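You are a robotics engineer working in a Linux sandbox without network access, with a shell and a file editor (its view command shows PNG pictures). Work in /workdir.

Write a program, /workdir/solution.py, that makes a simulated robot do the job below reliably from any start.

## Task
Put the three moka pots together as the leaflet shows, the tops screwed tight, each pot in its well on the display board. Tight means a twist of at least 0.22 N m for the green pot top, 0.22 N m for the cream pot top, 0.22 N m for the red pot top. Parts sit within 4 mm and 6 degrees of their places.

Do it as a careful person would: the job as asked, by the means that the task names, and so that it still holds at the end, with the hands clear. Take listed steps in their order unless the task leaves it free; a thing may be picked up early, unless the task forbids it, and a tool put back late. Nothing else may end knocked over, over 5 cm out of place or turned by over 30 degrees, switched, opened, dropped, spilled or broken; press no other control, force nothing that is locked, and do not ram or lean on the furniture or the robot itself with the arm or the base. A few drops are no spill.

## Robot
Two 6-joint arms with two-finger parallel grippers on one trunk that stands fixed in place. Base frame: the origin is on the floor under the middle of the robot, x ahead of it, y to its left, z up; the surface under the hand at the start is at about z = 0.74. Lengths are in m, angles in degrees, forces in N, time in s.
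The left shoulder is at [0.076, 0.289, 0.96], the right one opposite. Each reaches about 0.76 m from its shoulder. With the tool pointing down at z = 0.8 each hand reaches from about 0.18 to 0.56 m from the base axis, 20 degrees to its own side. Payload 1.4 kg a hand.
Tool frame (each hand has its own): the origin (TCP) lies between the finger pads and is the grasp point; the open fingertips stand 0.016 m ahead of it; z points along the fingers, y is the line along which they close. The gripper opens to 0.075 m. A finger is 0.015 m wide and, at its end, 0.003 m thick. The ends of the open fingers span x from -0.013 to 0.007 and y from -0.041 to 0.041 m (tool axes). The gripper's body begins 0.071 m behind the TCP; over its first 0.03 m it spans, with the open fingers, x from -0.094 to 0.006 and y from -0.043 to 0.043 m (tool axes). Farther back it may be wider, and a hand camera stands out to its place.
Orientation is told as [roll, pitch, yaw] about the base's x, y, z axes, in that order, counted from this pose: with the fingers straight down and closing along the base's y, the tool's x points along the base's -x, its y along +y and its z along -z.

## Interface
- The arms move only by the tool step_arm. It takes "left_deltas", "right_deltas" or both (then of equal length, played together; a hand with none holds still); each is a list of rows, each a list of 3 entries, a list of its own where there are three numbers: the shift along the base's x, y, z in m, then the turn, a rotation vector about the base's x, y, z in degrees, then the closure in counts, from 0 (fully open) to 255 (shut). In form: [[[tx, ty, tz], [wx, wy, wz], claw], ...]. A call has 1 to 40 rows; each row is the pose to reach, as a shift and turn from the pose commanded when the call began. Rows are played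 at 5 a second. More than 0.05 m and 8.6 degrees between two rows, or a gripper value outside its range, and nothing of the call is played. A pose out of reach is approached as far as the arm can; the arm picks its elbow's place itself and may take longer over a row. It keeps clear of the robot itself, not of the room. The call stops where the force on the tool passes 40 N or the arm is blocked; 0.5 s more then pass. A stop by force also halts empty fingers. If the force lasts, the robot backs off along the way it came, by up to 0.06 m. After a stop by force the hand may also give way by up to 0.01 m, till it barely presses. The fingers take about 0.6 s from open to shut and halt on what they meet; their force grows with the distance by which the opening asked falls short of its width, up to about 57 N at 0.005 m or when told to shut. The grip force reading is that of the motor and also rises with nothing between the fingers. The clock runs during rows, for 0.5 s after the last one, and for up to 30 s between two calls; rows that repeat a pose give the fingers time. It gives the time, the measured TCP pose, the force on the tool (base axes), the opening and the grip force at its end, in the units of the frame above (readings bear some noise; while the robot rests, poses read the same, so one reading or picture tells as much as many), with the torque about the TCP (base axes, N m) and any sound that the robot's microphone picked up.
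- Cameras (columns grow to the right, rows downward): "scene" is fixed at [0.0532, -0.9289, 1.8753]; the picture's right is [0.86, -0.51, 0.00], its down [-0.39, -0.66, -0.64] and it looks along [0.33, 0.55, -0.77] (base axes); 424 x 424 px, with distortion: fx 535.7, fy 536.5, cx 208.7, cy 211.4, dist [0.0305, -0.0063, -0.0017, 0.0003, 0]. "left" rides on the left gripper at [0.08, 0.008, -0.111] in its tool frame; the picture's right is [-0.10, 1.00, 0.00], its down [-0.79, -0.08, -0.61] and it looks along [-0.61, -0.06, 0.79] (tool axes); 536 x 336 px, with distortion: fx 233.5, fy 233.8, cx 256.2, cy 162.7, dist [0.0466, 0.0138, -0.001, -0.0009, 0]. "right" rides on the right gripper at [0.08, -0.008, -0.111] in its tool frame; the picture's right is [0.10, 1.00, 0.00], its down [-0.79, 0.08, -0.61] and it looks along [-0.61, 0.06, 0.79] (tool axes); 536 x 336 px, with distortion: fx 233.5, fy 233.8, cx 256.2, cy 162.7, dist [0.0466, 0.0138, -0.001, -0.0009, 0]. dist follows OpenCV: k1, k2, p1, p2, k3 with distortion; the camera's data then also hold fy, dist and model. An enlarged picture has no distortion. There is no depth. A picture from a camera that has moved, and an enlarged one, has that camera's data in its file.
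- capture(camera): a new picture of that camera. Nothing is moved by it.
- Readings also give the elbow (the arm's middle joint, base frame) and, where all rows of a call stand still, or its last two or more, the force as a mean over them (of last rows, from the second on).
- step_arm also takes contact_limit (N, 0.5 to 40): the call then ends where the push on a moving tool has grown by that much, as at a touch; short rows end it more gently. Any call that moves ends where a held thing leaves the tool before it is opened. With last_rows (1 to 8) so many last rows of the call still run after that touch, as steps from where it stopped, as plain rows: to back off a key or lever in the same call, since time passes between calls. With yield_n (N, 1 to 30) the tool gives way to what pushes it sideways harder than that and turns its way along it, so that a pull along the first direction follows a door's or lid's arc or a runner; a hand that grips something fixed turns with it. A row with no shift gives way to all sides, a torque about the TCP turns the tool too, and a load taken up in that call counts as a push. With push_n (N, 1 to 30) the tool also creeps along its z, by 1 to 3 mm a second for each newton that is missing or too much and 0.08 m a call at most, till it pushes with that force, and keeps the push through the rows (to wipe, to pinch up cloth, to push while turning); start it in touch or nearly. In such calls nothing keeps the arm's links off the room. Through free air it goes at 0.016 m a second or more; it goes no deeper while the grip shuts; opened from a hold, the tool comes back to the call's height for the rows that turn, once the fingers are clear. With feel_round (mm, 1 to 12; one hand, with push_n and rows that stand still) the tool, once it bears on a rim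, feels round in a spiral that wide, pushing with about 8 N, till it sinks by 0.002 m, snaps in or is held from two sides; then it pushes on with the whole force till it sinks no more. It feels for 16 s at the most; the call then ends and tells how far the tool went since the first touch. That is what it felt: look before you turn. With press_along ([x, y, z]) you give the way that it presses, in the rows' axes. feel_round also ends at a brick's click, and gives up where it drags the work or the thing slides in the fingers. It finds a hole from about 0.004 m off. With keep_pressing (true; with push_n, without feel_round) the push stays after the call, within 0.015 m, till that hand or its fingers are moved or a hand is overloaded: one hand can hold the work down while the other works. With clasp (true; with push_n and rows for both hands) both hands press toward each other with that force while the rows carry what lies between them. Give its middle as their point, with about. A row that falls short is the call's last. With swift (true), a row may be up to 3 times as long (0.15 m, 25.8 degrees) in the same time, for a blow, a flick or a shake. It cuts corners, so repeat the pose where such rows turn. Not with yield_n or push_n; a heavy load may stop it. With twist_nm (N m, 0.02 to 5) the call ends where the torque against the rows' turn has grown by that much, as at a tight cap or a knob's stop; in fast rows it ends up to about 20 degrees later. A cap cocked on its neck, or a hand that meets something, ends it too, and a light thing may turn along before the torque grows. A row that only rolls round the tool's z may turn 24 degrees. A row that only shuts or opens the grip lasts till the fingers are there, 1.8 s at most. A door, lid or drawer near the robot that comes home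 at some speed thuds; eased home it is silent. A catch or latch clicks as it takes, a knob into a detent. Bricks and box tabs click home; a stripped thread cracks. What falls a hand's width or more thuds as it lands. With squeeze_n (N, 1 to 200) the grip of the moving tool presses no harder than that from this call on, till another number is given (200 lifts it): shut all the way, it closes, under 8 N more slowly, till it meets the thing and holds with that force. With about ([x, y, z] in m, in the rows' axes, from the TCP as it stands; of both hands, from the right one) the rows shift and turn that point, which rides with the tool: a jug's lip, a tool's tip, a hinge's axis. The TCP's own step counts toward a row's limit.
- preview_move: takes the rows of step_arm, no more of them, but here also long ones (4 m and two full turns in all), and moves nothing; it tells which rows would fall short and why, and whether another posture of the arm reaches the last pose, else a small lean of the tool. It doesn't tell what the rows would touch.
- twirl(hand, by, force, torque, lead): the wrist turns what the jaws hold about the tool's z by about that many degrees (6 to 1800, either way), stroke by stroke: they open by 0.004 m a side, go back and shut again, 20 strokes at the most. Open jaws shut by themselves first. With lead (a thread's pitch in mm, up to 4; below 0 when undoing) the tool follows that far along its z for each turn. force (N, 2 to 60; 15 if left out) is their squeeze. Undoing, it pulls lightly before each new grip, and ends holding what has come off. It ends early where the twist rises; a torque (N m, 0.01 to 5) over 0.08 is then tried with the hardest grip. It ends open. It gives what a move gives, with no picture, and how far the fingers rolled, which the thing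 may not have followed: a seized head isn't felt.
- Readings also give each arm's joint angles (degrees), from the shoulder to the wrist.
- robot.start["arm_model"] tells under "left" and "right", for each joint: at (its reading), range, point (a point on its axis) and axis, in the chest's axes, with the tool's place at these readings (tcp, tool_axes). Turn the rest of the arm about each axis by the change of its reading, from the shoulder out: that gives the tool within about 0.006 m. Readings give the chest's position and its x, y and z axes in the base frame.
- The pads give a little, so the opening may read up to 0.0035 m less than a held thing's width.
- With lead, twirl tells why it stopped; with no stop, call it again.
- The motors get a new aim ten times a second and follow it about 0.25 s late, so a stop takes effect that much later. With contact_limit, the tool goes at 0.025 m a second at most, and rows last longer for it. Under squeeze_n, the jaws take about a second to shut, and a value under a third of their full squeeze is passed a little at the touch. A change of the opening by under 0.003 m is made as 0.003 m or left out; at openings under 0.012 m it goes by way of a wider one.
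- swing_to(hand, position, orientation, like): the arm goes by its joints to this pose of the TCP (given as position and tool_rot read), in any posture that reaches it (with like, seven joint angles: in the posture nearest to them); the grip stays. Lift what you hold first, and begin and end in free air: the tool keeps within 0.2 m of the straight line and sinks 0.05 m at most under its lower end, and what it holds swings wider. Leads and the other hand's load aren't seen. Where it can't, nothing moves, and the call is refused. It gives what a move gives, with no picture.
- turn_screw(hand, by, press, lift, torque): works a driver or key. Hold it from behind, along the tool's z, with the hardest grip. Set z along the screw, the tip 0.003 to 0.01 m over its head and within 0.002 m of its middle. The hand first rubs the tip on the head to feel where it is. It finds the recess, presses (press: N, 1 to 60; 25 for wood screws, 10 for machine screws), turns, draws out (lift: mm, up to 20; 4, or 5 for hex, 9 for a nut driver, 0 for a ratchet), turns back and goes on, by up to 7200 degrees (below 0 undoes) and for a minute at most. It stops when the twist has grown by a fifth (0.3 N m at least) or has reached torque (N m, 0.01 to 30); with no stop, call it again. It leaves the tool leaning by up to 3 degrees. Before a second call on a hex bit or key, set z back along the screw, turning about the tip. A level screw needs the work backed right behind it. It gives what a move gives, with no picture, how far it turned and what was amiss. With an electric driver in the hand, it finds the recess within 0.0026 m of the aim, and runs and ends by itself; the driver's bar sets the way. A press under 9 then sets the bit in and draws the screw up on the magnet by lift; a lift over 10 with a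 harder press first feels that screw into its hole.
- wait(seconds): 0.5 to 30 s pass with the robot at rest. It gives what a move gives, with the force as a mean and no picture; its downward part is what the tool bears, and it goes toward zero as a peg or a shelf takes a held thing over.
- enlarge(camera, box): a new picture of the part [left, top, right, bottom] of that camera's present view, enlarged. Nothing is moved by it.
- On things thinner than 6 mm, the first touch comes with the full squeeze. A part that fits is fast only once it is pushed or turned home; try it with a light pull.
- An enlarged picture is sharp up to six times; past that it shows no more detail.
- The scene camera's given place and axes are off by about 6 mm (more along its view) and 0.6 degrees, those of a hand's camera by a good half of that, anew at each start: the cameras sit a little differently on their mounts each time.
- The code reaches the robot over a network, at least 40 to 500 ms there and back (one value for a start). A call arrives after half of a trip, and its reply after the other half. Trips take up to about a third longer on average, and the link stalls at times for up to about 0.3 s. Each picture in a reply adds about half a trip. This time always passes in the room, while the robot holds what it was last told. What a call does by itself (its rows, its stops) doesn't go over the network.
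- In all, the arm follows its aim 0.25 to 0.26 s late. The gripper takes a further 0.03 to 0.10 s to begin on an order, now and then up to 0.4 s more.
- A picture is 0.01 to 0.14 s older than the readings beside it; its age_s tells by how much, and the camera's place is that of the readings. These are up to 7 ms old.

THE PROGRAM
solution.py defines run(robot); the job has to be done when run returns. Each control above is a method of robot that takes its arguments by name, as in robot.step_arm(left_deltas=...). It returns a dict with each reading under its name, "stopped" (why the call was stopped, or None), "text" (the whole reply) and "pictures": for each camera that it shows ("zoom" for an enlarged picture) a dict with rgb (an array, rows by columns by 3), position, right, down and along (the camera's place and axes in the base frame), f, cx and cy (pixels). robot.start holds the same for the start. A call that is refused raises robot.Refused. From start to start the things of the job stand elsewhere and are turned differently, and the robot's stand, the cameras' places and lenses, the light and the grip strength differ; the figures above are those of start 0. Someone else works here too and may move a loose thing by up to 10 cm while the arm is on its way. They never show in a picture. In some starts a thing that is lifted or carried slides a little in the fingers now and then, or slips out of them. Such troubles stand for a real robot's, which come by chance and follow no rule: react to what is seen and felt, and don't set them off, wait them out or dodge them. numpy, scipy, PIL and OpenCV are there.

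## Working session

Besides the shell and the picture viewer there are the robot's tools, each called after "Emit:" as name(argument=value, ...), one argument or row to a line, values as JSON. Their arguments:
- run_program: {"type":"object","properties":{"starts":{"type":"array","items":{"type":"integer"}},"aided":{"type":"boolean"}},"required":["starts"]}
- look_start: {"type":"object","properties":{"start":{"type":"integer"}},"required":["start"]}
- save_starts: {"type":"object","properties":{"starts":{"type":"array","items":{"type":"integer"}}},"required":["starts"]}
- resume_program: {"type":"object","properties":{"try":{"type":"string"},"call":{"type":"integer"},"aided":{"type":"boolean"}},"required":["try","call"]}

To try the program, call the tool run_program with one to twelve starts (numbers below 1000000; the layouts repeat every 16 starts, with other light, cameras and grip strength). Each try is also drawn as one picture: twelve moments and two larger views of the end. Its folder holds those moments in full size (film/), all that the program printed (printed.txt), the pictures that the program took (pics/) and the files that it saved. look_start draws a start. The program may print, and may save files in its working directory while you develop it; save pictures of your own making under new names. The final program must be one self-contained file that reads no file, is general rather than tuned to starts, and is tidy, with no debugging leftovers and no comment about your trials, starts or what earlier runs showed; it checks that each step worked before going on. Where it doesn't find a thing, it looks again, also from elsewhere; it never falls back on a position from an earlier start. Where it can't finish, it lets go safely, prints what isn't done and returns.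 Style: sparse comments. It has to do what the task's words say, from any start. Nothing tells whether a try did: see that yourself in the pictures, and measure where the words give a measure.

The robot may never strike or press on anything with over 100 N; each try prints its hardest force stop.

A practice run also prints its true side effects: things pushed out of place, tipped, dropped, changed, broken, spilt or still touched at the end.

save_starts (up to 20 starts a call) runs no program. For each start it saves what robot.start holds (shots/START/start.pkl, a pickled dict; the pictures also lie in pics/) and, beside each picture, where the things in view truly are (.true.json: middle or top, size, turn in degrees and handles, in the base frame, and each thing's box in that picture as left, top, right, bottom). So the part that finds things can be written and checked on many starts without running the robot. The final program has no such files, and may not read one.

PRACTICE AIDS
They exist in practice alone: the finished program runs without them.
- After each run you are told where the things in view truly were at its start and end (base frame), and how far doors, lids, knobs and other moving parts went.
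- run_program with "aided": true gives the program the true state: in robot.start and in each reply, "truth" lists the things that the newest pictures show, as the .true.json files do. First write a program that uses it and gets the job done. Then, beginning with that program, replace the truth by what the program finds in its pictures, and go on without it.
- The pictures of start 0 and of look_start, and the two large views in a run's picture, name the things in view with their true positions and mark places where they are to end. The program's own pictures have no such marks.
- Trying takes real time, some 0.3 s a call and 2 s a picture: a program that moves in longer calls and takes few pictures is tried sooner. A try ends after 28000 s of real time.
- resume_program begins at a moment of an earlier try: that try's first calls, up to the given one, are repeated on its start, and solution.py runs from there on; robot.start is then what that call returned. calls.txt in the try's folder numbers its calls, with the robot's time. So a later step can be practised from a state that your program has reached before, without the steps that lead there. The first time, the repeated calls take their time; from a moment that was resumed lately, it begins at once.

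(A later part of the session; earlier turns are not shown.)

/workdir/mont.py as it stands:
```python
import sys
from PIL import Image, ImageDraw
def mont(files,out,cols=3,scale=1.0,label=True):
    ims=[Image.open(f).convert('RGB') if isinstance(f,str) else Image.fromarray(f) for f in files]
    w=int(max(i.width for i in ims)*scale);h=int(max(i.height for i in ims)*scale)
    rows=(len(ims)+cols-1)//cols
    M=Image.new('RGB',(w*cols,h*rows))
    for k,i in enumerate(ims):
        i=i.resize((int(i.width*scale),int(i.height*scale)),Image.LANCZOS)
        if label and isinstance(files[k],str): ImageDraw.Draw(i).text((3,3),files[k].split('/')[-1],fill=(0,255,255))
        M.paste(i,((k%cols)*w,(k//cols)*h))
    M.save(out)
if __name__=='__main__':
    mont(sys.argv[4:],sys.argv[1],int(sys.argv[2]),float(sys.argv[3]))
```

View /workdir/tmp/a.png

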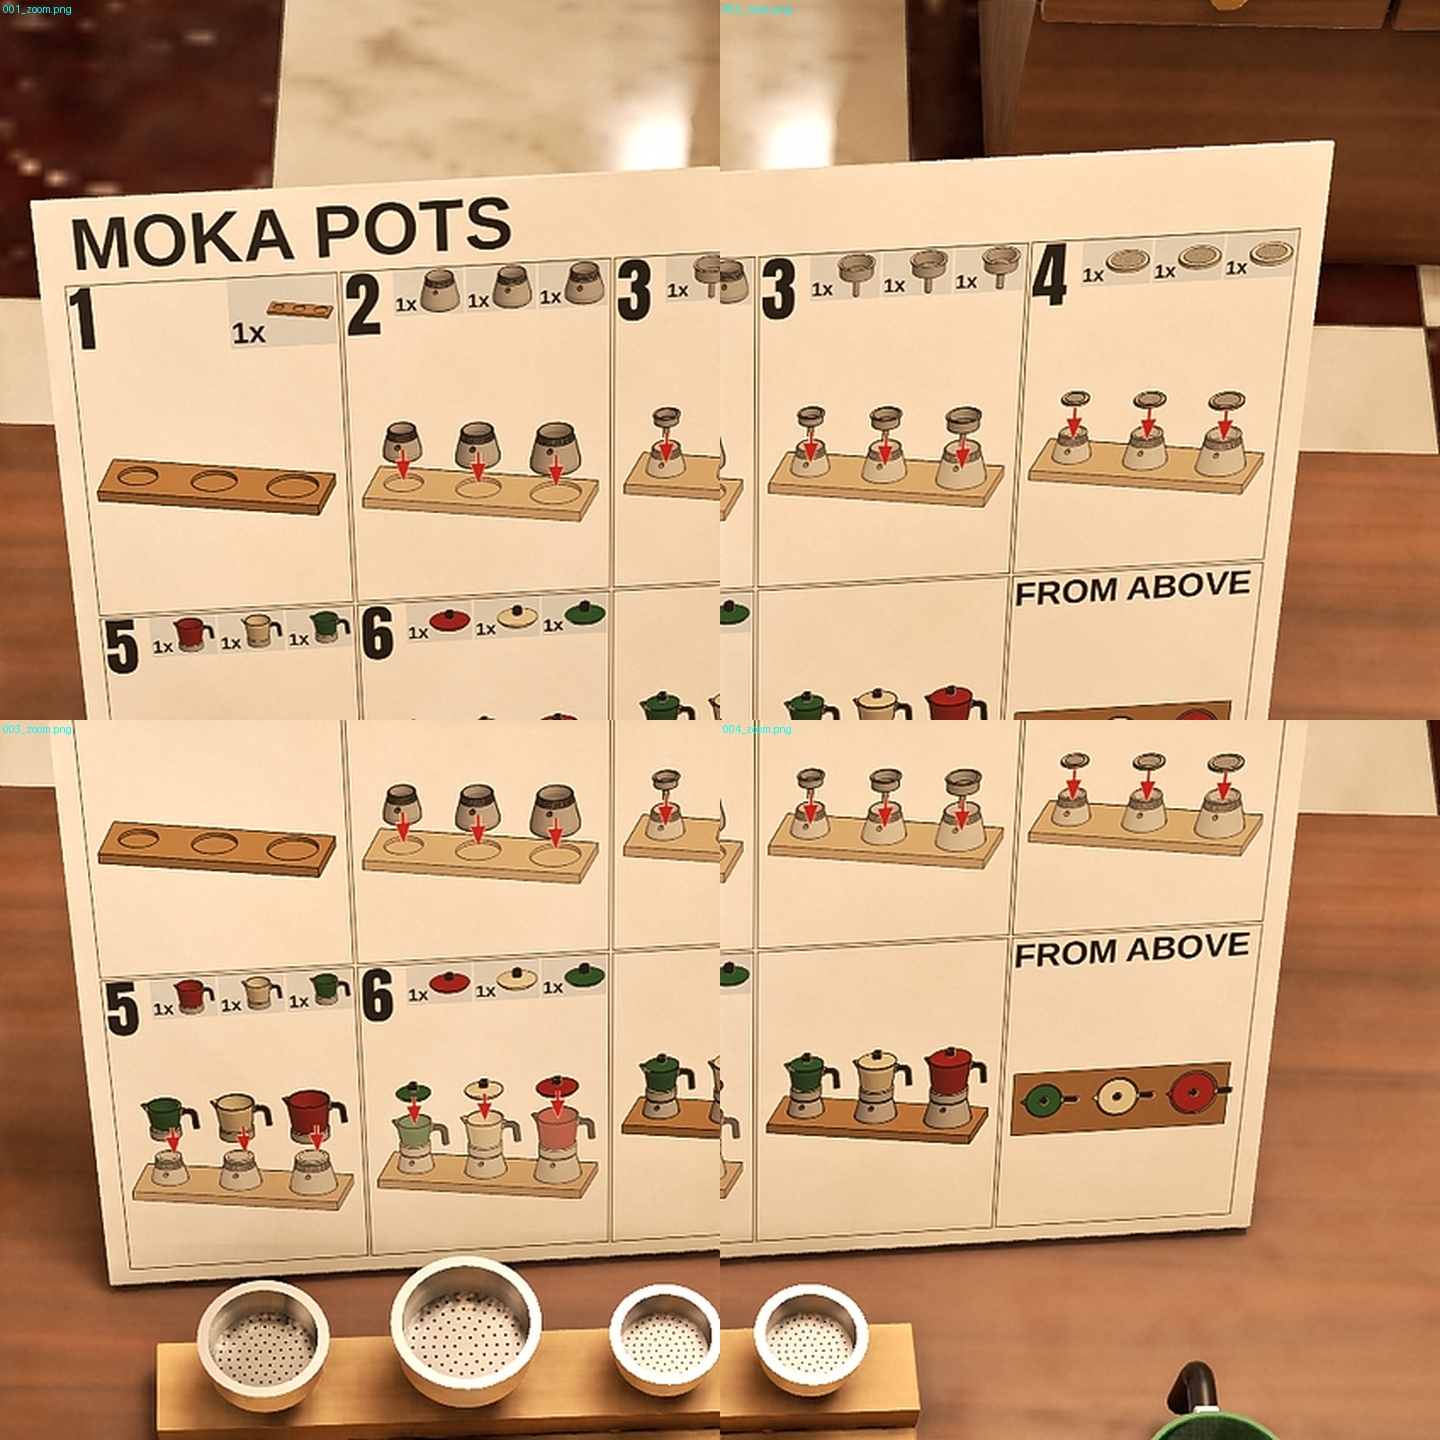

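View /workdir/tmp/b.png

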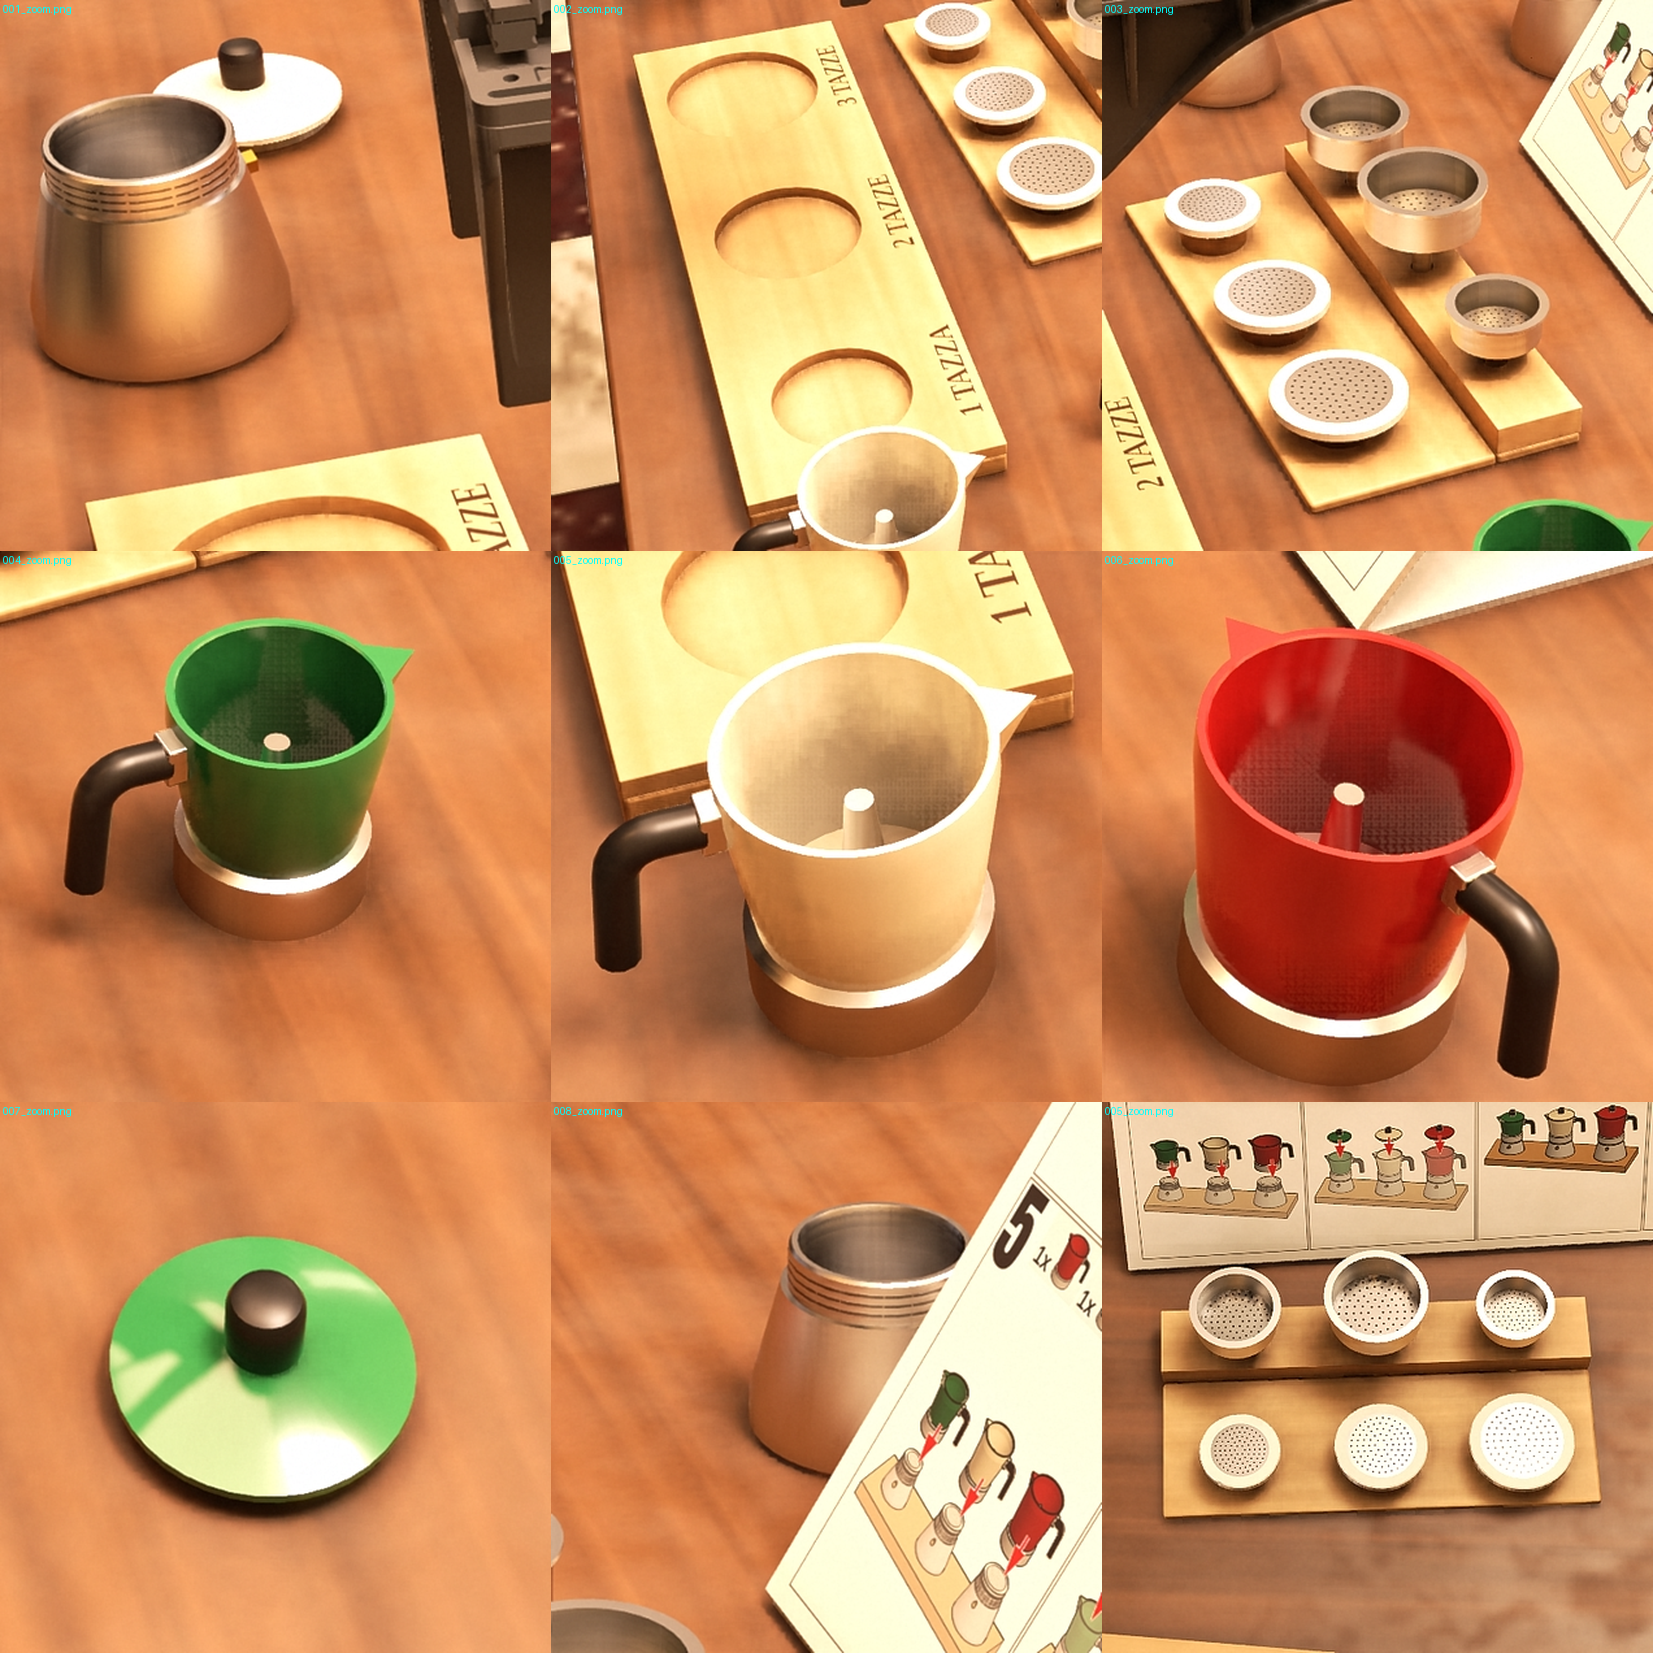

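View /workdir/runs/002_start10/film.png

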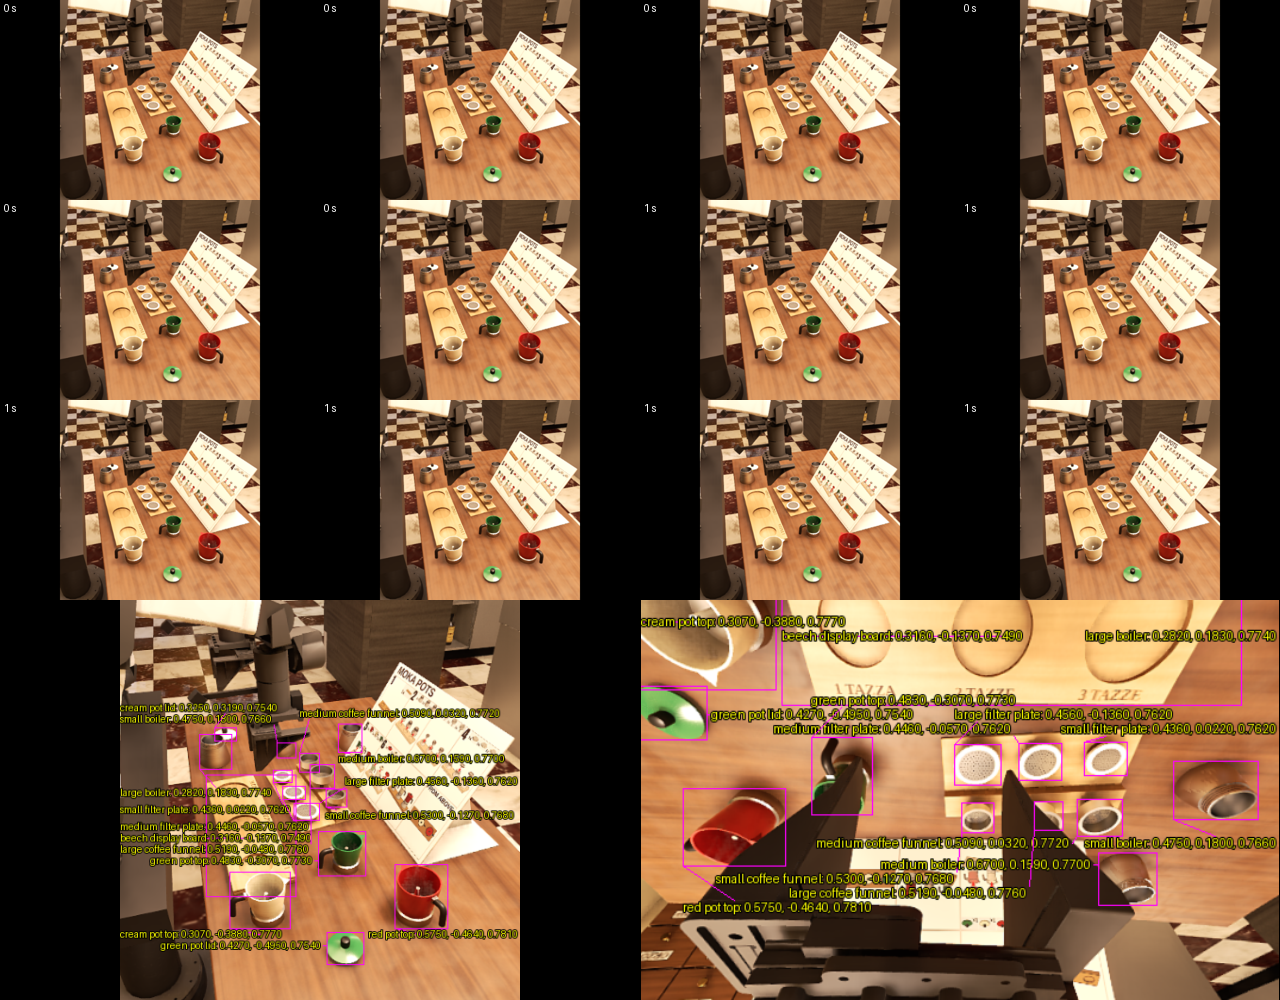

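```bash
cd /workdir && grep -n "step_arm" runs/002_start9/printed.txt; python3 mont.py tmp/a.png 3 1.0 shots/{1,2,3,7,10,14}/pics/000_left.png shots/{1,2,3,7,10,14}/pics/000_right.png
```

```text
(no output)
```

View /workdir/tmp/a.png

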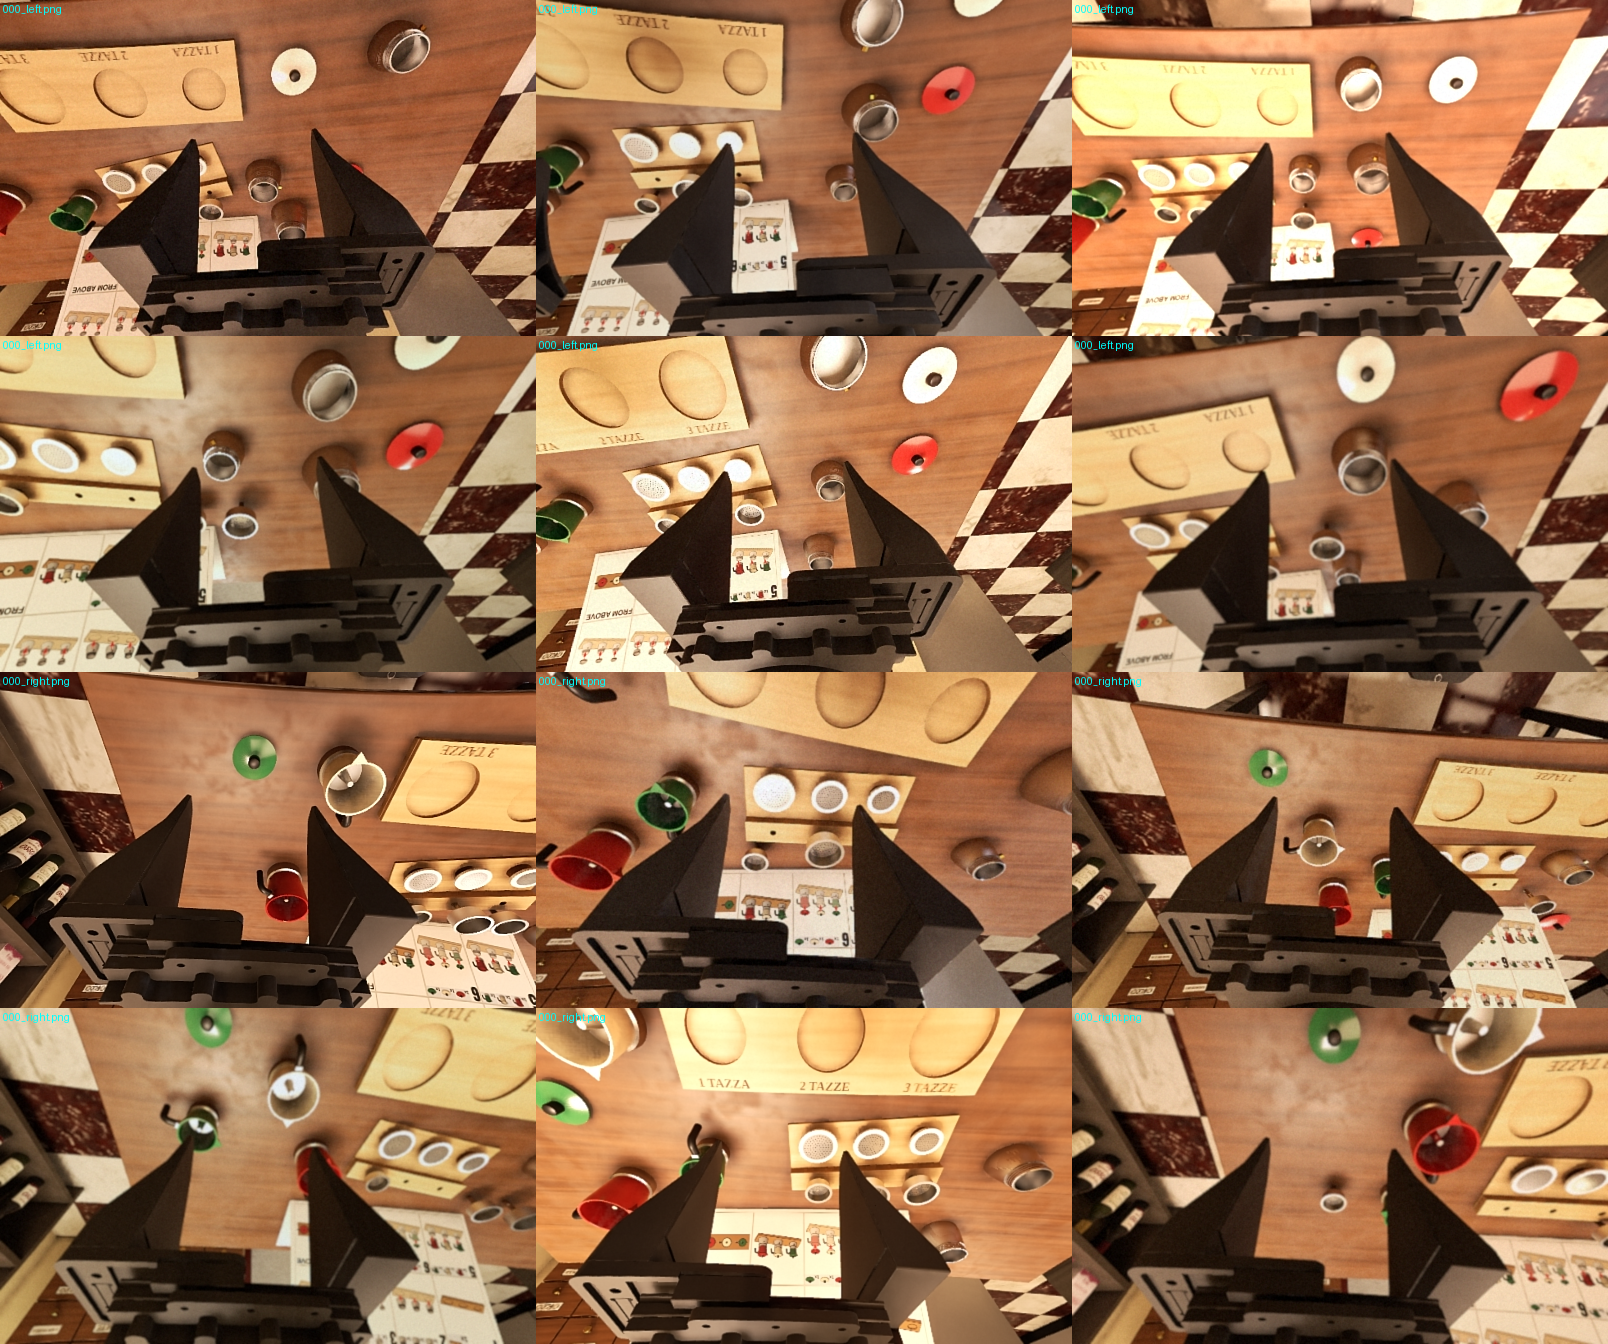

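```bash
cd /workdir && cat > solution.py <<'EOF'
import numpy as np, json, time
def line(d, n, w=(0,0,0), claw=0):
    return [[[float(x*(i+1)/n) for x in d],[float(x*(i+1)/n) for x in w],claw] for i in range(n)]
def run(robot):
    cmd=np.array(robot.start['left_position'])
    t0=time.time()
    r=robot.step_arm(left_deltas=line((0,0.1,0),4)); cmd+= (0,0.1,0)
    print(r['text'], list(r.keys()), list(r['pictures'].keys()), time.time()-t0)
    r=robot.preview_move(left_deltas=line((0.6,0,0),20))
    print(r['text'], list(r.keys()))
    seq=[((0.1,0,0),4),((0,0,-0.08),4)]+[((0.001,0,0),1)]*8+[((-0.001,0,0),1)]*8+[((0,0.001,0),1)]*8+[((0,-0.001,0),1)]*8+[((0,0,0.001),1)]*10+[((0,0,-0.001),1)]*10+[((0,0,0.05),4),((0,0,-0.05),4),((0,0,0.05),10),((0,0,-0.05),10),((0,0,0),5),((0.05,0,0),4),((-0.05,0,0),4),((0,0.05,0),4),((0,-0.05,0),4),((0,0,0),5)]
    for d,n in seq:
        r=robot.step_arm(left_deltas=line(d,n)); cmd+=d
        print(r['t'],d,np.round((np.array(r['left_position'])-cmd)*1000,1),r['left_position'],r['left_tool_rot'],r['left_contact_force'],r['left_joint angles'])
    print(time.time()-t0)
EOF
```

```text
(no output)
```

Emit:
run_program(
  starts=[0],
)

```text
start 0: the program ran to its end; ended at 63 s after 66 calls; force stops 0; side effects: none; picture: runs/003_start0/film.png
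truly, at the start (base frame, m): beech display board middle [0.355, -0.156, 0.749], turned -93.0 degrees; small boiler middle [0.558, 0.042, 0.766], turned -31.0 degrees; small coffee funnel middle [0.638, -0.257, 0.762], turned -94.0 degrees; small filter plate middle [0.484, -0.089, 0.762], turned -87.0 degrees; green pot lid middle [0.403, -0.566, 0.754], turned 165.0 degrees; medium boiler middle [0.327, 0.13, 0.77], turned -156.0 degrees; medium coffee funnel middle [0.485, 0.139, 0.766], turned -80.0 degrees; medium filter plate middle [0.489, -0.169, 0.762], turned -87.0 degrees; cream pot lid middle [0.36, 0.243, 0.754], turned -81.0 degrees; large boiler middle [0.697, 0.085, 0.774], turned 73.0 degrees; large coffee funnel middle [0.563, -0.164, 0.776], turned -87.0 degrees; large filter plate middle [0.494, -0.249, 0.762], turned -87.0 degrees; red pot lid middle [0.571, 0.239, 0.754], turned -96.0 degrees; green pot top middle [0.576, -0.369, 0.773], turned -26.0 degrees; cream pot top middle [0.396, -0.447, 0.777], turned -156.0 degrees; red pot top middle [0.54, -0.53, 0.781], turned 58.0 degrees
truly, at the end (base frame, m): beech display board middle [0.355, -0.156, 0.749], turned -93.0 degrees; small boiler middle [0.558, 0.042, 0.766], turned -31.0 degrees; small coffee funnel middle [0.638, -0.257, 0.762], turned -94.0 degrees; small filter plate middle [0.484, -0.089, 0.762], turned -87.0 degrees; green pot lid middle [0.403, -0.566, 0.754], turned 165.0 degrees; medium boiler middle [0.327, 0.13, 0.77], turned -156.0 degrees; medium coffee funnel middle [0.485, 0.139, 0.766], turned -80.0 degrees; medium filter plate middle [0.489, -0.169, 0.762], turned -87.0 degrees; cream pot lid middle [0.36, 0.243, 0.754], turned -81.0 degrees; large boiler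 middle [0.697, 0.085, 0.774], turned 73.0 degrees; large coffee funnel middle [0.563, -0.164, 0.776], turned -87.0 degrees; large filter plate middle [0.494, -0.249, 0.762], turned -87.0 degrees; red pot lid middle [0.571, 0.239, 0.754], turned -96.0 degrees; green pot top middle [0.576, -0.369, 0.773], turned -26.0 degrees; cream pot top middle [0.396, -0.447, 0.777], turned -156.0 degrees; red pot top middle [0.54, -0.53, 0.781], turned 58.0 degrees
, 90.5, 14.6]
40.7 (0, 0, -0.001) [-0.6  1.  -0.8] [0.4218, 0.1924, 0.885] [0.4, -0.2, -0.4] [5.2, -1.9, 0.3] [15.1, 35.3, 0.0, 79.9, 64.8, 90.5, 14.6]
41.5 (0, 0, -0.001) [-1.1  1.8 -0.4] [0.4213, 0.1932, 0.8844] [0.4, -0.1, -0.4] [4.9, -1.1, 0.0] [15.0, 35.2, 0.0, 80.2, 64.6, 90.5, 14.6]
42.3 (0, 0, -0.001) [-1.1  2.1 -0.2] [0.4213, 0.1935, 0.8836] [0.4, -0.1, -0.3] [4.9, -0.9, 0.2] [14.9, 35.2, 0.0, 80.3, 64.4, 90.5, 14.6]
43.1 (0, 0, -0.001) [-1.   2.3  0. ] [0.4214, 0.1937, 0.8828] [0.4, -0.2, -0.3] [3.4, -2.4, 0.8] [14.9, 35.2, 0.0, 80.6, 64.1, 90.5, 14.6]
43.9 (0, 0, -0.001) [-0.6  1.3  0.3] [0.4218, 0.1927, 0.8821] [0.4, -0.3, -0.4] [-3.8, 0.7, 0.4] [15.0, 35.3, 0.0, 80.5, 64.0, 90.5, 14.6]
44.7 (0, 0, -0.001) [-0.2  1.5  1.2] [0.4222, 0.1929, 0.882] [0.4, -0.3, -0.4] [-0.9, 0.1, 1.1] [15.0, 35.3, 0.0, 80.6, 63.9, 90.5, 14.6]
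45.5 (0, 0, -0.001) [-0.8  0.8  0.8] [0.4216, 0.1922, 0.8806] [0.4, -0.4, -0.4] [3.7, -1.4, 0.7] [15.1, 35.3, 0.0, 80.9, 63.5, 90.5, 14.6]
46.3 (0, 0, -0.001) [-0.1  1.1  1.1] [0.4223, 0.1925, 0.8799] [0.4, -0.4, -0.4] [-2.7, 0.3, 0.8] [15.0, 35.4, 0.0, 80.9, 63.4, 90.5, 14.6]
47.8 (0, 0, 0.05) [-0.4  1.4 -1.4] [0.422, 0.1928, 0.9274] [0.4, -0.3, -0.4] [-1.2, -0.2, -2.7] [15.0, 34.0, 0.0, 72.3, 73.6, 90.5, 14.6]
49.2 (0, 0, -0.05) [-0.3  1.6  1. ] [0.4221, 0.193, 0.8798] [0.3, -0.5, -0.4] [1.8, -0.3, 1.6] [15.0, 35.2, 0.0, 81.2, 63.2, 90.5, 14.6]
51.8 (0, 0, 0.05) [ 0.5  1.6 -1. ] [0.4229, 0.193, 0.9278] [0.4, -0.3, -0.4] [-1.3, 0.4, -1.8] [15.0, 34.0, 0.0, 72.0, 73.7, 90.5, 14.6]
54.4 (0, 0, -0.05) [-0.1  0.5  1.8] [0.4223, 0.1919, 0.8806] [0.3, -0.5, -0.5] [0.2, 0.9, 2.0] [15.1, 35.4, 0.0, 80.8, 63.4, 90.5, 14.6]
56.0 (0, 0, 0) [-0.3  0.5  1.8] [0.4221, 0.1919, 0.8806] [0.3, -0.5, -0.5] [0.9, 2.0, 1.7] [15.1, 35.3, 0.0, 80.8, 63.5, 90.5, 14.6]
57.4 (0.05, 0, 0) [-0.5  0.9  0. ] [0.4719, 0.1923, 0.8788] [0.3, -0.6, 0.0] [-9.4, 1.4, -0.2] [13.5, 47.6, 0.0, 60.4, 71.5, 90.5, 13.4]
58.8 (-0.05, 0, 0) [ 0.9  0.8 -2.2] [0.4233, 0.1922, 0.8766] [0.4, -0.1, -0.5] [8.0, -1.2, -0.9] [15.1, 36.0, 0.0, 80.6, 63.3, 90.5, 14.5]
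60.2 (0, 0.05, 0) [ 0.6 -0.2 -0.6] [0.423, 0.2412, 0.8782] [0.5, -0.1, 0.0] [7.7, -2.1, 0.4] [8.4, 33.6, 0.0, 84.2, 62.2, 90.5, 8.4]
61.6 (0, -0.05, 0) [1.3 0.3 0.4] [0.4237, 0.1917, 0.8792] [0.3, -0.7, -0.5] [-4.9, 1.7, -0.3] [15.1, 35.5, 0.0, 80.8, 63.1, 90.5, 14.6]
63.2 (0, 0, 0) [1.3 0.2 0.4] [0.4237, 0.1916, 0.8792] [0.3, -0.7, -0.6] [-5.5, 1.6, 0.5] [15.1, 35.5, 0.0, 80.8, 63.1, 90.5, 14.6]
40.54556107521057
```

```bash
cd /workdir && cat runs/003*/printed.txt
```

```text
t: 1.4
left_position: [0.3211, 0.192, 0.9584]
left_tool_rot: [0.4, -0.1, 0.0]
left_contact_force: [5.5, -2.2, 1.7]
left_torque: [0.05, 0.03, 0.09]
left_finger_gap: 0.0751
left_gripper_force: 0.2
left_joint angles: [19.7, 11.4, 0.0, 96.8, 71.8, 90.4, 19.7]
left_elbow: [0.128, 0.2759, 1.2193]
right_position: [0.2762, -0.1872, 1.0163]
right_tool_rot: [0.2, 0.0, 0.2]
right_contact_force: [0.2, -0.6, -0.4]
right_torque: [0.0, 0.01, 0.0]
right_finger_gap: 0.0751
right_gripper_force: 0.1
right_joint angles: [23.3, 2.9, 0.0, 93.4, 83.6, 89.8, 23.2]
right_elbow: [0.091, -0.287, 1.2242]
left joints allow a turn about the tool's z of: [140.0, -100.0]
chest position: [-0.0, 0.0001, 0.9601]
chest axes: [[1.0, 0.0, 0.0], [0.0, 1.0, 0.0], [0.0, 0.0, 1.0]] ['stopped', 'text', 't', 'left_position', 'left_tool_rot', 'left_contact_force', 'left_torque', 'left_finger_gap', 'left_gripper_force', 'left_joint angles', 'left_elbow', 'right_position', 'right_tool_rot', 'right_contact_force', 'right_torque', 'right_finger_gap', 'right_gripper_force', 'right_joint angles', 'right_elbow', "left joints allow a turn about the tool's z of", 'chest position', 'chest axes', 'pictures'] [] 0.8451249599456787
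left hand would fall short: row 5, 6, 7, 8, 9, 10, 11, 12, 13, 14, 15, 16, 17, 18, 19, 20 (row 5: joint 4 at its end (1 is at the shoulder); short by 0.012 m and 0.0 degrees; no clear posture reaches the last pose from here) ['stopped', 'text', 'left hand would fall short', 'pictures']
2.9 (0.1, 0, 0) [0.2 0.2 0.7] [0.4226, 0.1916, 0.9595] [0.3, -0.6, 0.0] [-7.7, 1.6, -2.4] [15.1, 33.9, 0.0, 65.1, 80.5, 90.4, 15.1]
4.3 (0, 0, -0.08) [ 1.6 -0.2  2.2] [0.424, 0.1912, 0.881] [0.3, -0.5, -0.1] [-1.7, -0.2, 1.7] [15.1, 35.6, 0.0, 80.2, 63.8, 90.5, 15.0]
5.1 (0.001, 0, 0) [0.6 0.1 1.8] [0.424, 0.1915, 0.8806] [0.3, -0.5, -0.1] [-0.6, -0.4, 1.2] [15.1, 35.7, 0.0, 80.2, 63.7, 90.5, 15.0]
5.9 (0.001, 0, 0) [-0.4  0.2  0.6] [0.424, 0.1916, 0.8794] [0.4, -0.3, -0.1] [-4.7, 1.4, -0.3] [15.1, 35.9, 0.0, 80.1, 63.7, 90.5, 15.0]
6.7 (0.001, 0, 0) [-1.4  0.2  0.6] [0.424, 0.1916, 0.8794] [0.4, -0.3, -0.1] [-5.5, 1.6, -0.4] [15.1, 35.9, 0.0, 80.1, 63.7, 90.5, 15.0]
7.5 (0.001, 0, 0) [ 0.2 -0.2  0.2] [0.4266, 0.1912, 0.879] [0.3, -0.5, -0.1] [-6.3, 1.4, -0.4] [15.0, 36.4, 0.0, 79.5, 63.8, 90.5, 15.0]
8.3 (0.001, 0, 0) [ 0.  -0.5  0.5] [0.4274, 0.1909, 0.8793] [0.3, -0.5, -0.1] [-7.9, 2.6, -0.5] [15.0, 36.6, 0.0, 79.1, 63.9, 90.5, 15.0]
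9.2 (0.001, 0, 0) [ 0.5 -0.1  1. ] [0.4289, 0.1913, 0.8798] [0.3, -0.6, -0.1] [-5.8, 1.4, 0.5] [14.9, 36.7, 0.0, 78.7, 64.0, 90.5, 14.9]
10.0 (0.001, 0, 0) [-0.1 -0.1  0.6] [0.4293, 0.1913, 0.8794] [0.3, -0.6, -0.1] [-5.6, 1.2, -1.3] [14.9, 36.9, 0.0, 78.6, 64.0, 90.5, 14.9]
10.8 (0.001, 0, 0) [-0.2  0.3  0.5] [0.4302, 0.1917, 0.8793] [0.3, -0.6, -0.1] [-5.9, 1.7, -1.0] [14.8, 37.0, 0.0, 78.3, 64.2, 90.5, 14.8]
11.6 (-0.001, 0, 0) [-0.1  0.2 -0.2] [0.4293, 0.1916, 0.8786] [0.3, -0.5, -0.1] [2.5, -1.6, 1.2] [14.9, 37.0, 0.0, 78.6, 64.1, 90.5, 14.8]
12.4 (-0.001, 0, 0) [-0.5  0.4 -1.5] [0.4279, 0.1918, 0.8773] [0.4, -0.2, -0.2] [4.2, -0.6, -0.6] [14.9, 36.9, 0.0, 79.0, 64.0, 90.5, 14.8]
13.2 (-0.001, 0, 0) [-0.4 -0.  -1.3] [0.427, 0.1914, 0.8775] [0.4, -0.2, -0.2] [6.0, -1.5, -0.2] [15.0, 36.8, 0.0, 79.1, 64.0, 90.5, 14.8]
14.0 (-0.001, 0, 0) [ 0.2  0.3 -1.2] [0.4266, 0.1917, 0.8776] [0.4, -0.2, -0.2] [6.7, -1.5, -1.0] [14.9, 36.7, 0.0, 79.3, 63.9, 90.5, 14.8]
14.8 (-0.001, 0, 0) [-0.7  0.9 -1.3] [0.4247, 0.1923, 0.8775] [0.4, -0.1, -0.2] [6.4, -1.8, 0.9] [15.0, 36.4, 0.0, 79.9, 63.7, 90.5, 14.8]
15.6 (-0.001, 0, 0) [-0.9  0.8 -1.5] [0.4235, 0.1922, 0.8773] [0.5, -0.1, -0.2] [5.5, -1.6, 0.9] [15.0, 36.1, 0.0, 80.3, 63.6, 90.5, 14.8]
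16.4 (-0.001, 0, 0) [ 0.1  0.8 -1.5] [0.4235, 0.1922, 0.8773] [0.5, -0.1, -0.2] [5.8, -0.6, 0.2] [15.0, 36.1, 0.0, 80.3, 63.6, 90.5, 14.8]
17.2 (-0.001, 0, 0) [-0.8  0.9 -1.2] [0.4216, 0.1923, 0.8776] [0.4, -0.1, -0.3] [2.7, -0.3, -0.7] [15.1, 35.6, 0.0, 81.1, 63.3, 90.5, 14.8]
18.0 (0, 0.001, 0) [-0.5  0.4 -1.3] [0.4219, 0.1928, 0.8775] [0.4, -0.1, -0.2] [1.8, 0.1, -0.3] [15.0, 35.6, 0.0, 81.1, 63.3, 90.5, 14.8]
18.9 (0, 0.001, 0) [-0.4 -0.1 -1.3] [0.422, 0.1933, 0.8775] [0.4, -0.1, -0.2] [1.0, -0.7, -1.2] [14.9, 35.6, 0.0, 81.1, 63.3, 90.5, 14.8]
19.7 (0, 0.001, 0) [-0.3  0.8 -0.8] [0.4221, 0.1952, 0.878] [0.4, -0.1, -0.1] [3.3, -1.7, -0.4] [14.7, 35.5, 0.0, 81.2, 63.3, 90.5, 14.6]
20.5 (0, 0.001, 0) [ 0.   0.4 -0.8] [0.4224, 0.1958, 0.878] [0.4, -0.2, 0.0] [5.4, -1.9, 0.0] [14.6, 35.5, 0.0, 81.2, 63.2, 90.5, 14.5]
21.3 (0, 0.001, 0) [ 0.   0.4 -0.5] [0.4224, 0.1968, 0.8783] [0.4, -0.2, 0.0] [7.0, -1.8, -0.6] [14.4, 35.4, 0.0, 81.2, 63.2, 90.5, 14.4]
22.1 (0, 0.001, 0) [-0.4  0.2 -0.9] [0.422, 0.1976, 0.8779] [0.4, -0.2, 0.0] [7.1, -2.4, 0.8] [14.3, 35.4, 0.0, 81.5, 63.1, 90.5, 14.3]
22.9 (0, 0.001, 0) [-0.4  0.1 -0.9] [0.422, 0.1985, 0.8779] [0.4, -0.2, 0.0] [-0.4, -0.5, -1.2] [14.2, 35.3, 0.0, 81.5, 63.2, 90.5, 14.2]
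23.7 (0, 0.001, 0) [-0.1 -0.1 -0.5] [0.4223, 0.1993, 0.8783] [0.4, -0.2, 0.0] [5.4, -2.5, -0.7] [14.1, 35.3, 0.0, 81.5, 63.1, 90.5, 14.1]
24.5 (0, -0.001, 0) [-0.1  0.9 -0.5] [0.4223, 0.1993, 0.8783] [0.4, -0.2, 0.0] [4.6, -1.3, 0.2] [14.1, 35.3, 0.0, 81.5, 63.1, 90.5, 14.1]
25.3 (0, -0.001, 0) [-0.2  1.2 -0.3] [0.4222, 0.1986, 0.8785] [0.4, -0.2, -0.1] [1.3, -0.1, -1.0] [14.2, 35.3, 0.0, 81.5, 63.2, 90.5, 14.1]
26.1 (0, -0.001, 0) [-1.2  1.1 -0.3] [0.4212, 0.1975, 0.8785] [0.4, -0.2, -0.3] [7.5, -2.3, 0.7] [14.4, 35.1, 0.0, 81.7, 63.1, 90.5, 14.1]
26.9 (0, -0.001, 0) [-1.4  1.7 -0.7] [0.421, 0.1971, 0.8781] [0.4, -0.2, -0.3] [1.9, 1.1, -0.7] [14.4, 35.2, 0.0, 81.7, 63.1, 90.5, 14.2]
27.7 (0, -0.001, 0) [-0.2  1.7 -0.4] [0.4222, 0.1961, 0.8784] [0.4, -0.4, -0.4] [-3.9, 1.6, 0.3] [14.6, 35.3, 0.0, 81.5, 63.0, 90.5, 14.2]
28.5 (0, -0.001, 0) [0.1 1.4 0.4] [0.4225, 0.1948, 0.8792] [0.4, -0.5, -0.5] [-7.2, 2.4, -0.7] [14.7, 35.3, 0.0, 81.3, 63.1, 90.5, 14.2]
29.4 (0, -0.001, 0) [0.3 0.5 0.9] [0.4227, 0.1929, 0.8797] [0.3, -0.6, -0.5] [-3.6, 1.9, 0.5] [15.0, 35.3, 0.0, 81.1, 63.1, 90.5, 14.5]
30.2 (0, -0.001, 0) [0.3 1.5 0.9] [0.4227, 0.1929, 0.8797] [0.3, -0.6, -0.5] [-2.9, 2.0, 0.0] [15.0, 35.3, 0.0, 81.1, 63.1, 90.5, 14.5]
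31.0 (0, 0, 0.001) [ 1.  -0.   0.5] [0.4234, 0.1914, 0.8803] [0.3, -0.7, -0.5] [-5.8, 1.3, -0.6] [15.2, 35.4, 0.0, 80.7, 63.3, 90.5, 14.6]
31.8 (0, 0, 0.001) [ 1.4 -0.   0. ] [0.4238, 0.1914, 0.8808] [0.3, -0.7, -0.5] [-5.5, 2.0, -0.6] [15.2, 35.4, 0.0, 80.6, 63.4, 90.5, 14.6]
32.6 (0, 0, 0.001) [ 0.7  0.3 -0.5] [0.4231, 0.1917, 0.8813] [0.3, -0.5, -0.5] [-2.5, 1.2, -0.8] [15.1, 35.4, 0.0, 80.6, 63.6, 90.5, 14.6]
33.4 (0, 0, 0.001) [ 0.7  0.3 -0.4] [0.4231, 0.1917, 0.8824] [0.3, -0.5, -0.5] [-2.6, 0.5, -2.2] [15.1, 35.4, 0.0, 80.3, 64.0, 90.5, 14.6]
34.2 (0, 0, 0.001) [ 0.7  0.3 -1.4] [0.4231, 0.1917, 0.8824] [0.3, -0.5, -0.5] [-2.2, 1.8, -1.2] [15.1, 35.4, 0.0, 80.3, 64.0, 90.5, 14.6]
35.0 (0, 0, 0.001) [ 0.4  0.3 -1.6] [0.4228, 0.1917, 0.8832] [0.4, -0.4, -0.5] [-1.8, -0.3, -2.3] [15.1, 35.4, 0.0, 80.1, 64.2, 90.5, 14.6]
35.8 (0, 0, 0.001) [ 0.   0.3 -1.4] [0.4224, 0.1917, 0.8844] [0.4, -0.3, -0.5] [-3.6, 2.0, -1.8] [15.2, 35.4, 0.0, 79.9, 64.5, 90.5, 14.7]
36.6 (0, 0, 0.001) [-0.1  0.9 -1.9] [0.4223, 0.1923, 0.8849] [0.4, -0.3, -0.5] [-1.4, 0.7, -2.7] [15.1, 35.3, 0.0, 79.8, 64.7, 90.5, 14.6]
37.5 (0, 0, 0.001) [ 0.3  0.3 -1.8] [0.4227, 0.1917, 0.886] [0.4, -0.3, -0.5] [0.0, 0.5, -2.0] [15.1, 35.3, 0.0, 79.6, 64.9, 90.5, 14.6]
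38.3 (0, 0, 0.001) [ 0.3  0.3 -2.8] [0.4227, 0.1917, 0.886] [0.4, -0.3, -0.5] [0.1, -0.7, -2.8] [15.1, 35.3, 0.0, 79.6, 64.9, 90.5, 14.6]
39.1 (0, 0, -0.001) [ 0.4  0.7 -1.7] [0.4228, 0.1921, 0.8861] [0.4, -0.3, -0.4] [6.1, -1.8, 0.8] [15.0, 35.3, 0.0, 79.7, 64.8, 90.5, 14.6]
39.9 (0, 0, -0.001) [-0.5  1.  -1.8] [0.4219, 0.1924, 0.885] [0.4, -0.2, -0.4] [5.7, -1.9, -0.3] [15.1, 35.3, 0.0, 79.9, 64.8, 90.5, 14.6]
40.7 (0, 0, -0.001) [-0.6  1.  -0.8] [0.4218, 0.1924, 0.885] [0.4, -0.2, -0.4] [5.2, -1.9, 0.3] [15.1, 35.3, 0.0, 79.9, 64.8, 90.5, 14.6]
41.5 (0, 0, -0.001) [-1.1  1.8 -0.4] [0.4213, 0.1932, 0.8844] [0.4, -0.1, -0.4] [4.9, -1.1, 0.0] [15.0, 35.2, 0.0, 80.2, 64.6, 90.5, 14.6]
42.3 (0, 0, -0.001) [-1.1  2.1 -0.2] [0.4213, 0.1935, 0.8836] [0.4, -0.1, -0.3] [4.9, -0.9, 0.2] [14.9, 35.2, 0.0, 80.3, 64.4, 90.5, 14.6]
43.1 (0, 0, -0.001) [-1.   2.3  0. ] [0.4214, 0.1937, 0.8828] [0.4, -0.2, -0.3] [3.4, -2.4, 0.8] [14.9, 35.2, 0.0, 80.6, 64.1, 90.5, 14.6]
43.9 (0, 0, -0.001) [-0.6  1.3  0.3] [0.4218, 0.1927, 0.8821] [0.4, -0.3, -0.4] [-3.8, 0.7, 0.4] [15.0, 35.3, 0.0, 80.5, 64.0, 90.5, 14.6]
44.7 (0, 0, -0.001) [-0.2  1.5  1.2] [0.4222, 0.1929, 0.882] [0.4, -0.3, -0.4] [-0.9, 0.1, 1.1] [15.0, 35.3, 0.0, 80.6, 63.9, 90.5, 14.6]
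45.5 (0, 0, -0.001) [-0.8  0.8  0.8] [0.4216, 0.1922, 0.8806] [0.4, -0.4, -0.4] [3.7, -1.4, 0.7] [15.1, 35.3, 0.0, 80.9, 63.5, 90.5, 14.6]
46.3 (0, 0, -0.001) [-0.1  1.1  1.1] [0.4223, 0.1925, 0.8799] [0.4, -0.4, -0.4] [-2.7, 0.3, 0.8] [15.0, 35.4, 0.0, 80.9, 63.4, 90.5, 14.6]
47.8 (0, 0, 0.05) [-0.4  1.4 -1.4] [0.422, 0.1928, 0.9274] [0.4, -0.3, -0.4] [-1.2, -0.2, -2.7] [15.0, 34.0, 0.0, 72.3, 73.6, 90.5, 14.6]
49.2 (0, 0, -0.05) [-0.3  1.6  1. ] [0.4221, 0.193, 0.8798] [0.3, -0.5, -0.4] [1.8, -0.3, 1.6] [15.0, 35.2, 0.0, 81.2, 63.2, 90.5, 14.6]
51.8 (0, 0, 0.05) [ 0.5  1.6 -1. ] [0.4229, 0.193, 0.9278] [0.4, -0.3, -0.4] [-1.3, 0.4, -1.8] [15.0, 34.0, 0.0, 72.0, 73.7, 90.5, 14.6]
54.4 (0, 0, -0.05) [-0.1  0.5  1.8] [0.4223, 0.1919, 0.8806] [0.3, -0.5, -0.5] [0.2, 0.9, 2.0] [15.1, 35.4, 0.0, 80.8, 63.4, 90.5, 14.6]
56.0 (0, 0, 0) [-0.3  0.5  1.8] [0.4221, 0.1919, 0.8806] [0.3, -0.5, -0.5] [0.9, 2.0, 1.7] [15.1, 35.3, 0.0, 80.8, 63.5, 90.5, 14.6]
57.4 (0.05, 0, 0) [-0.5  0.9  0. ] [0.4719, 0.1923, 0.8788] [0.3, -0.6, 0.0] [-9.4, 1.4, -0.2] [13.5, 47.6, 0.0, 60.4, 71.5, 90.5, 13.4]
58.8 (-0.05, 0, 0) [ 0.9  0.8 -2.2] [0.4233, 0.1922, 0.8766] [0.4, -0.1, -0.5] [8.0, -1.2, -0.9] [15.1, 36.0, 0.0, 80.6, 63.3, 90.5, 14.5]
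60.2 (0, 0.05, 0) [ 0.6 -0.2 -0.6] [0.423, 0.2412, 0.8782] [0.5, -0.1, 0.0] [7.7, -2.1, 0.4] [8.4, 33.6, 0.0, 84.2, 62.2, 90.5, 8.4]
61.6 (0, -0.05, 0) [1.3 0.3 0.4] [0.4237, 0.1917, 0.8792] [0.3, -0.7, -0.5] [-4.9, 1.7, -0.3] [15.1, 35.5, 0.0, 80.8, 63.1, 90.5, 14.6]
63.2 (0, 0, 0) [1.3 0.2 0.4] [0.4237, 0.1916, 0.8792] [0.3, -0.7, -0.6] [-5.5, 1.6, 0.5] [15.1, 35.5, 0.0, 80.8, 63.1, 90.5, 14.6]
40.54556107521057
```

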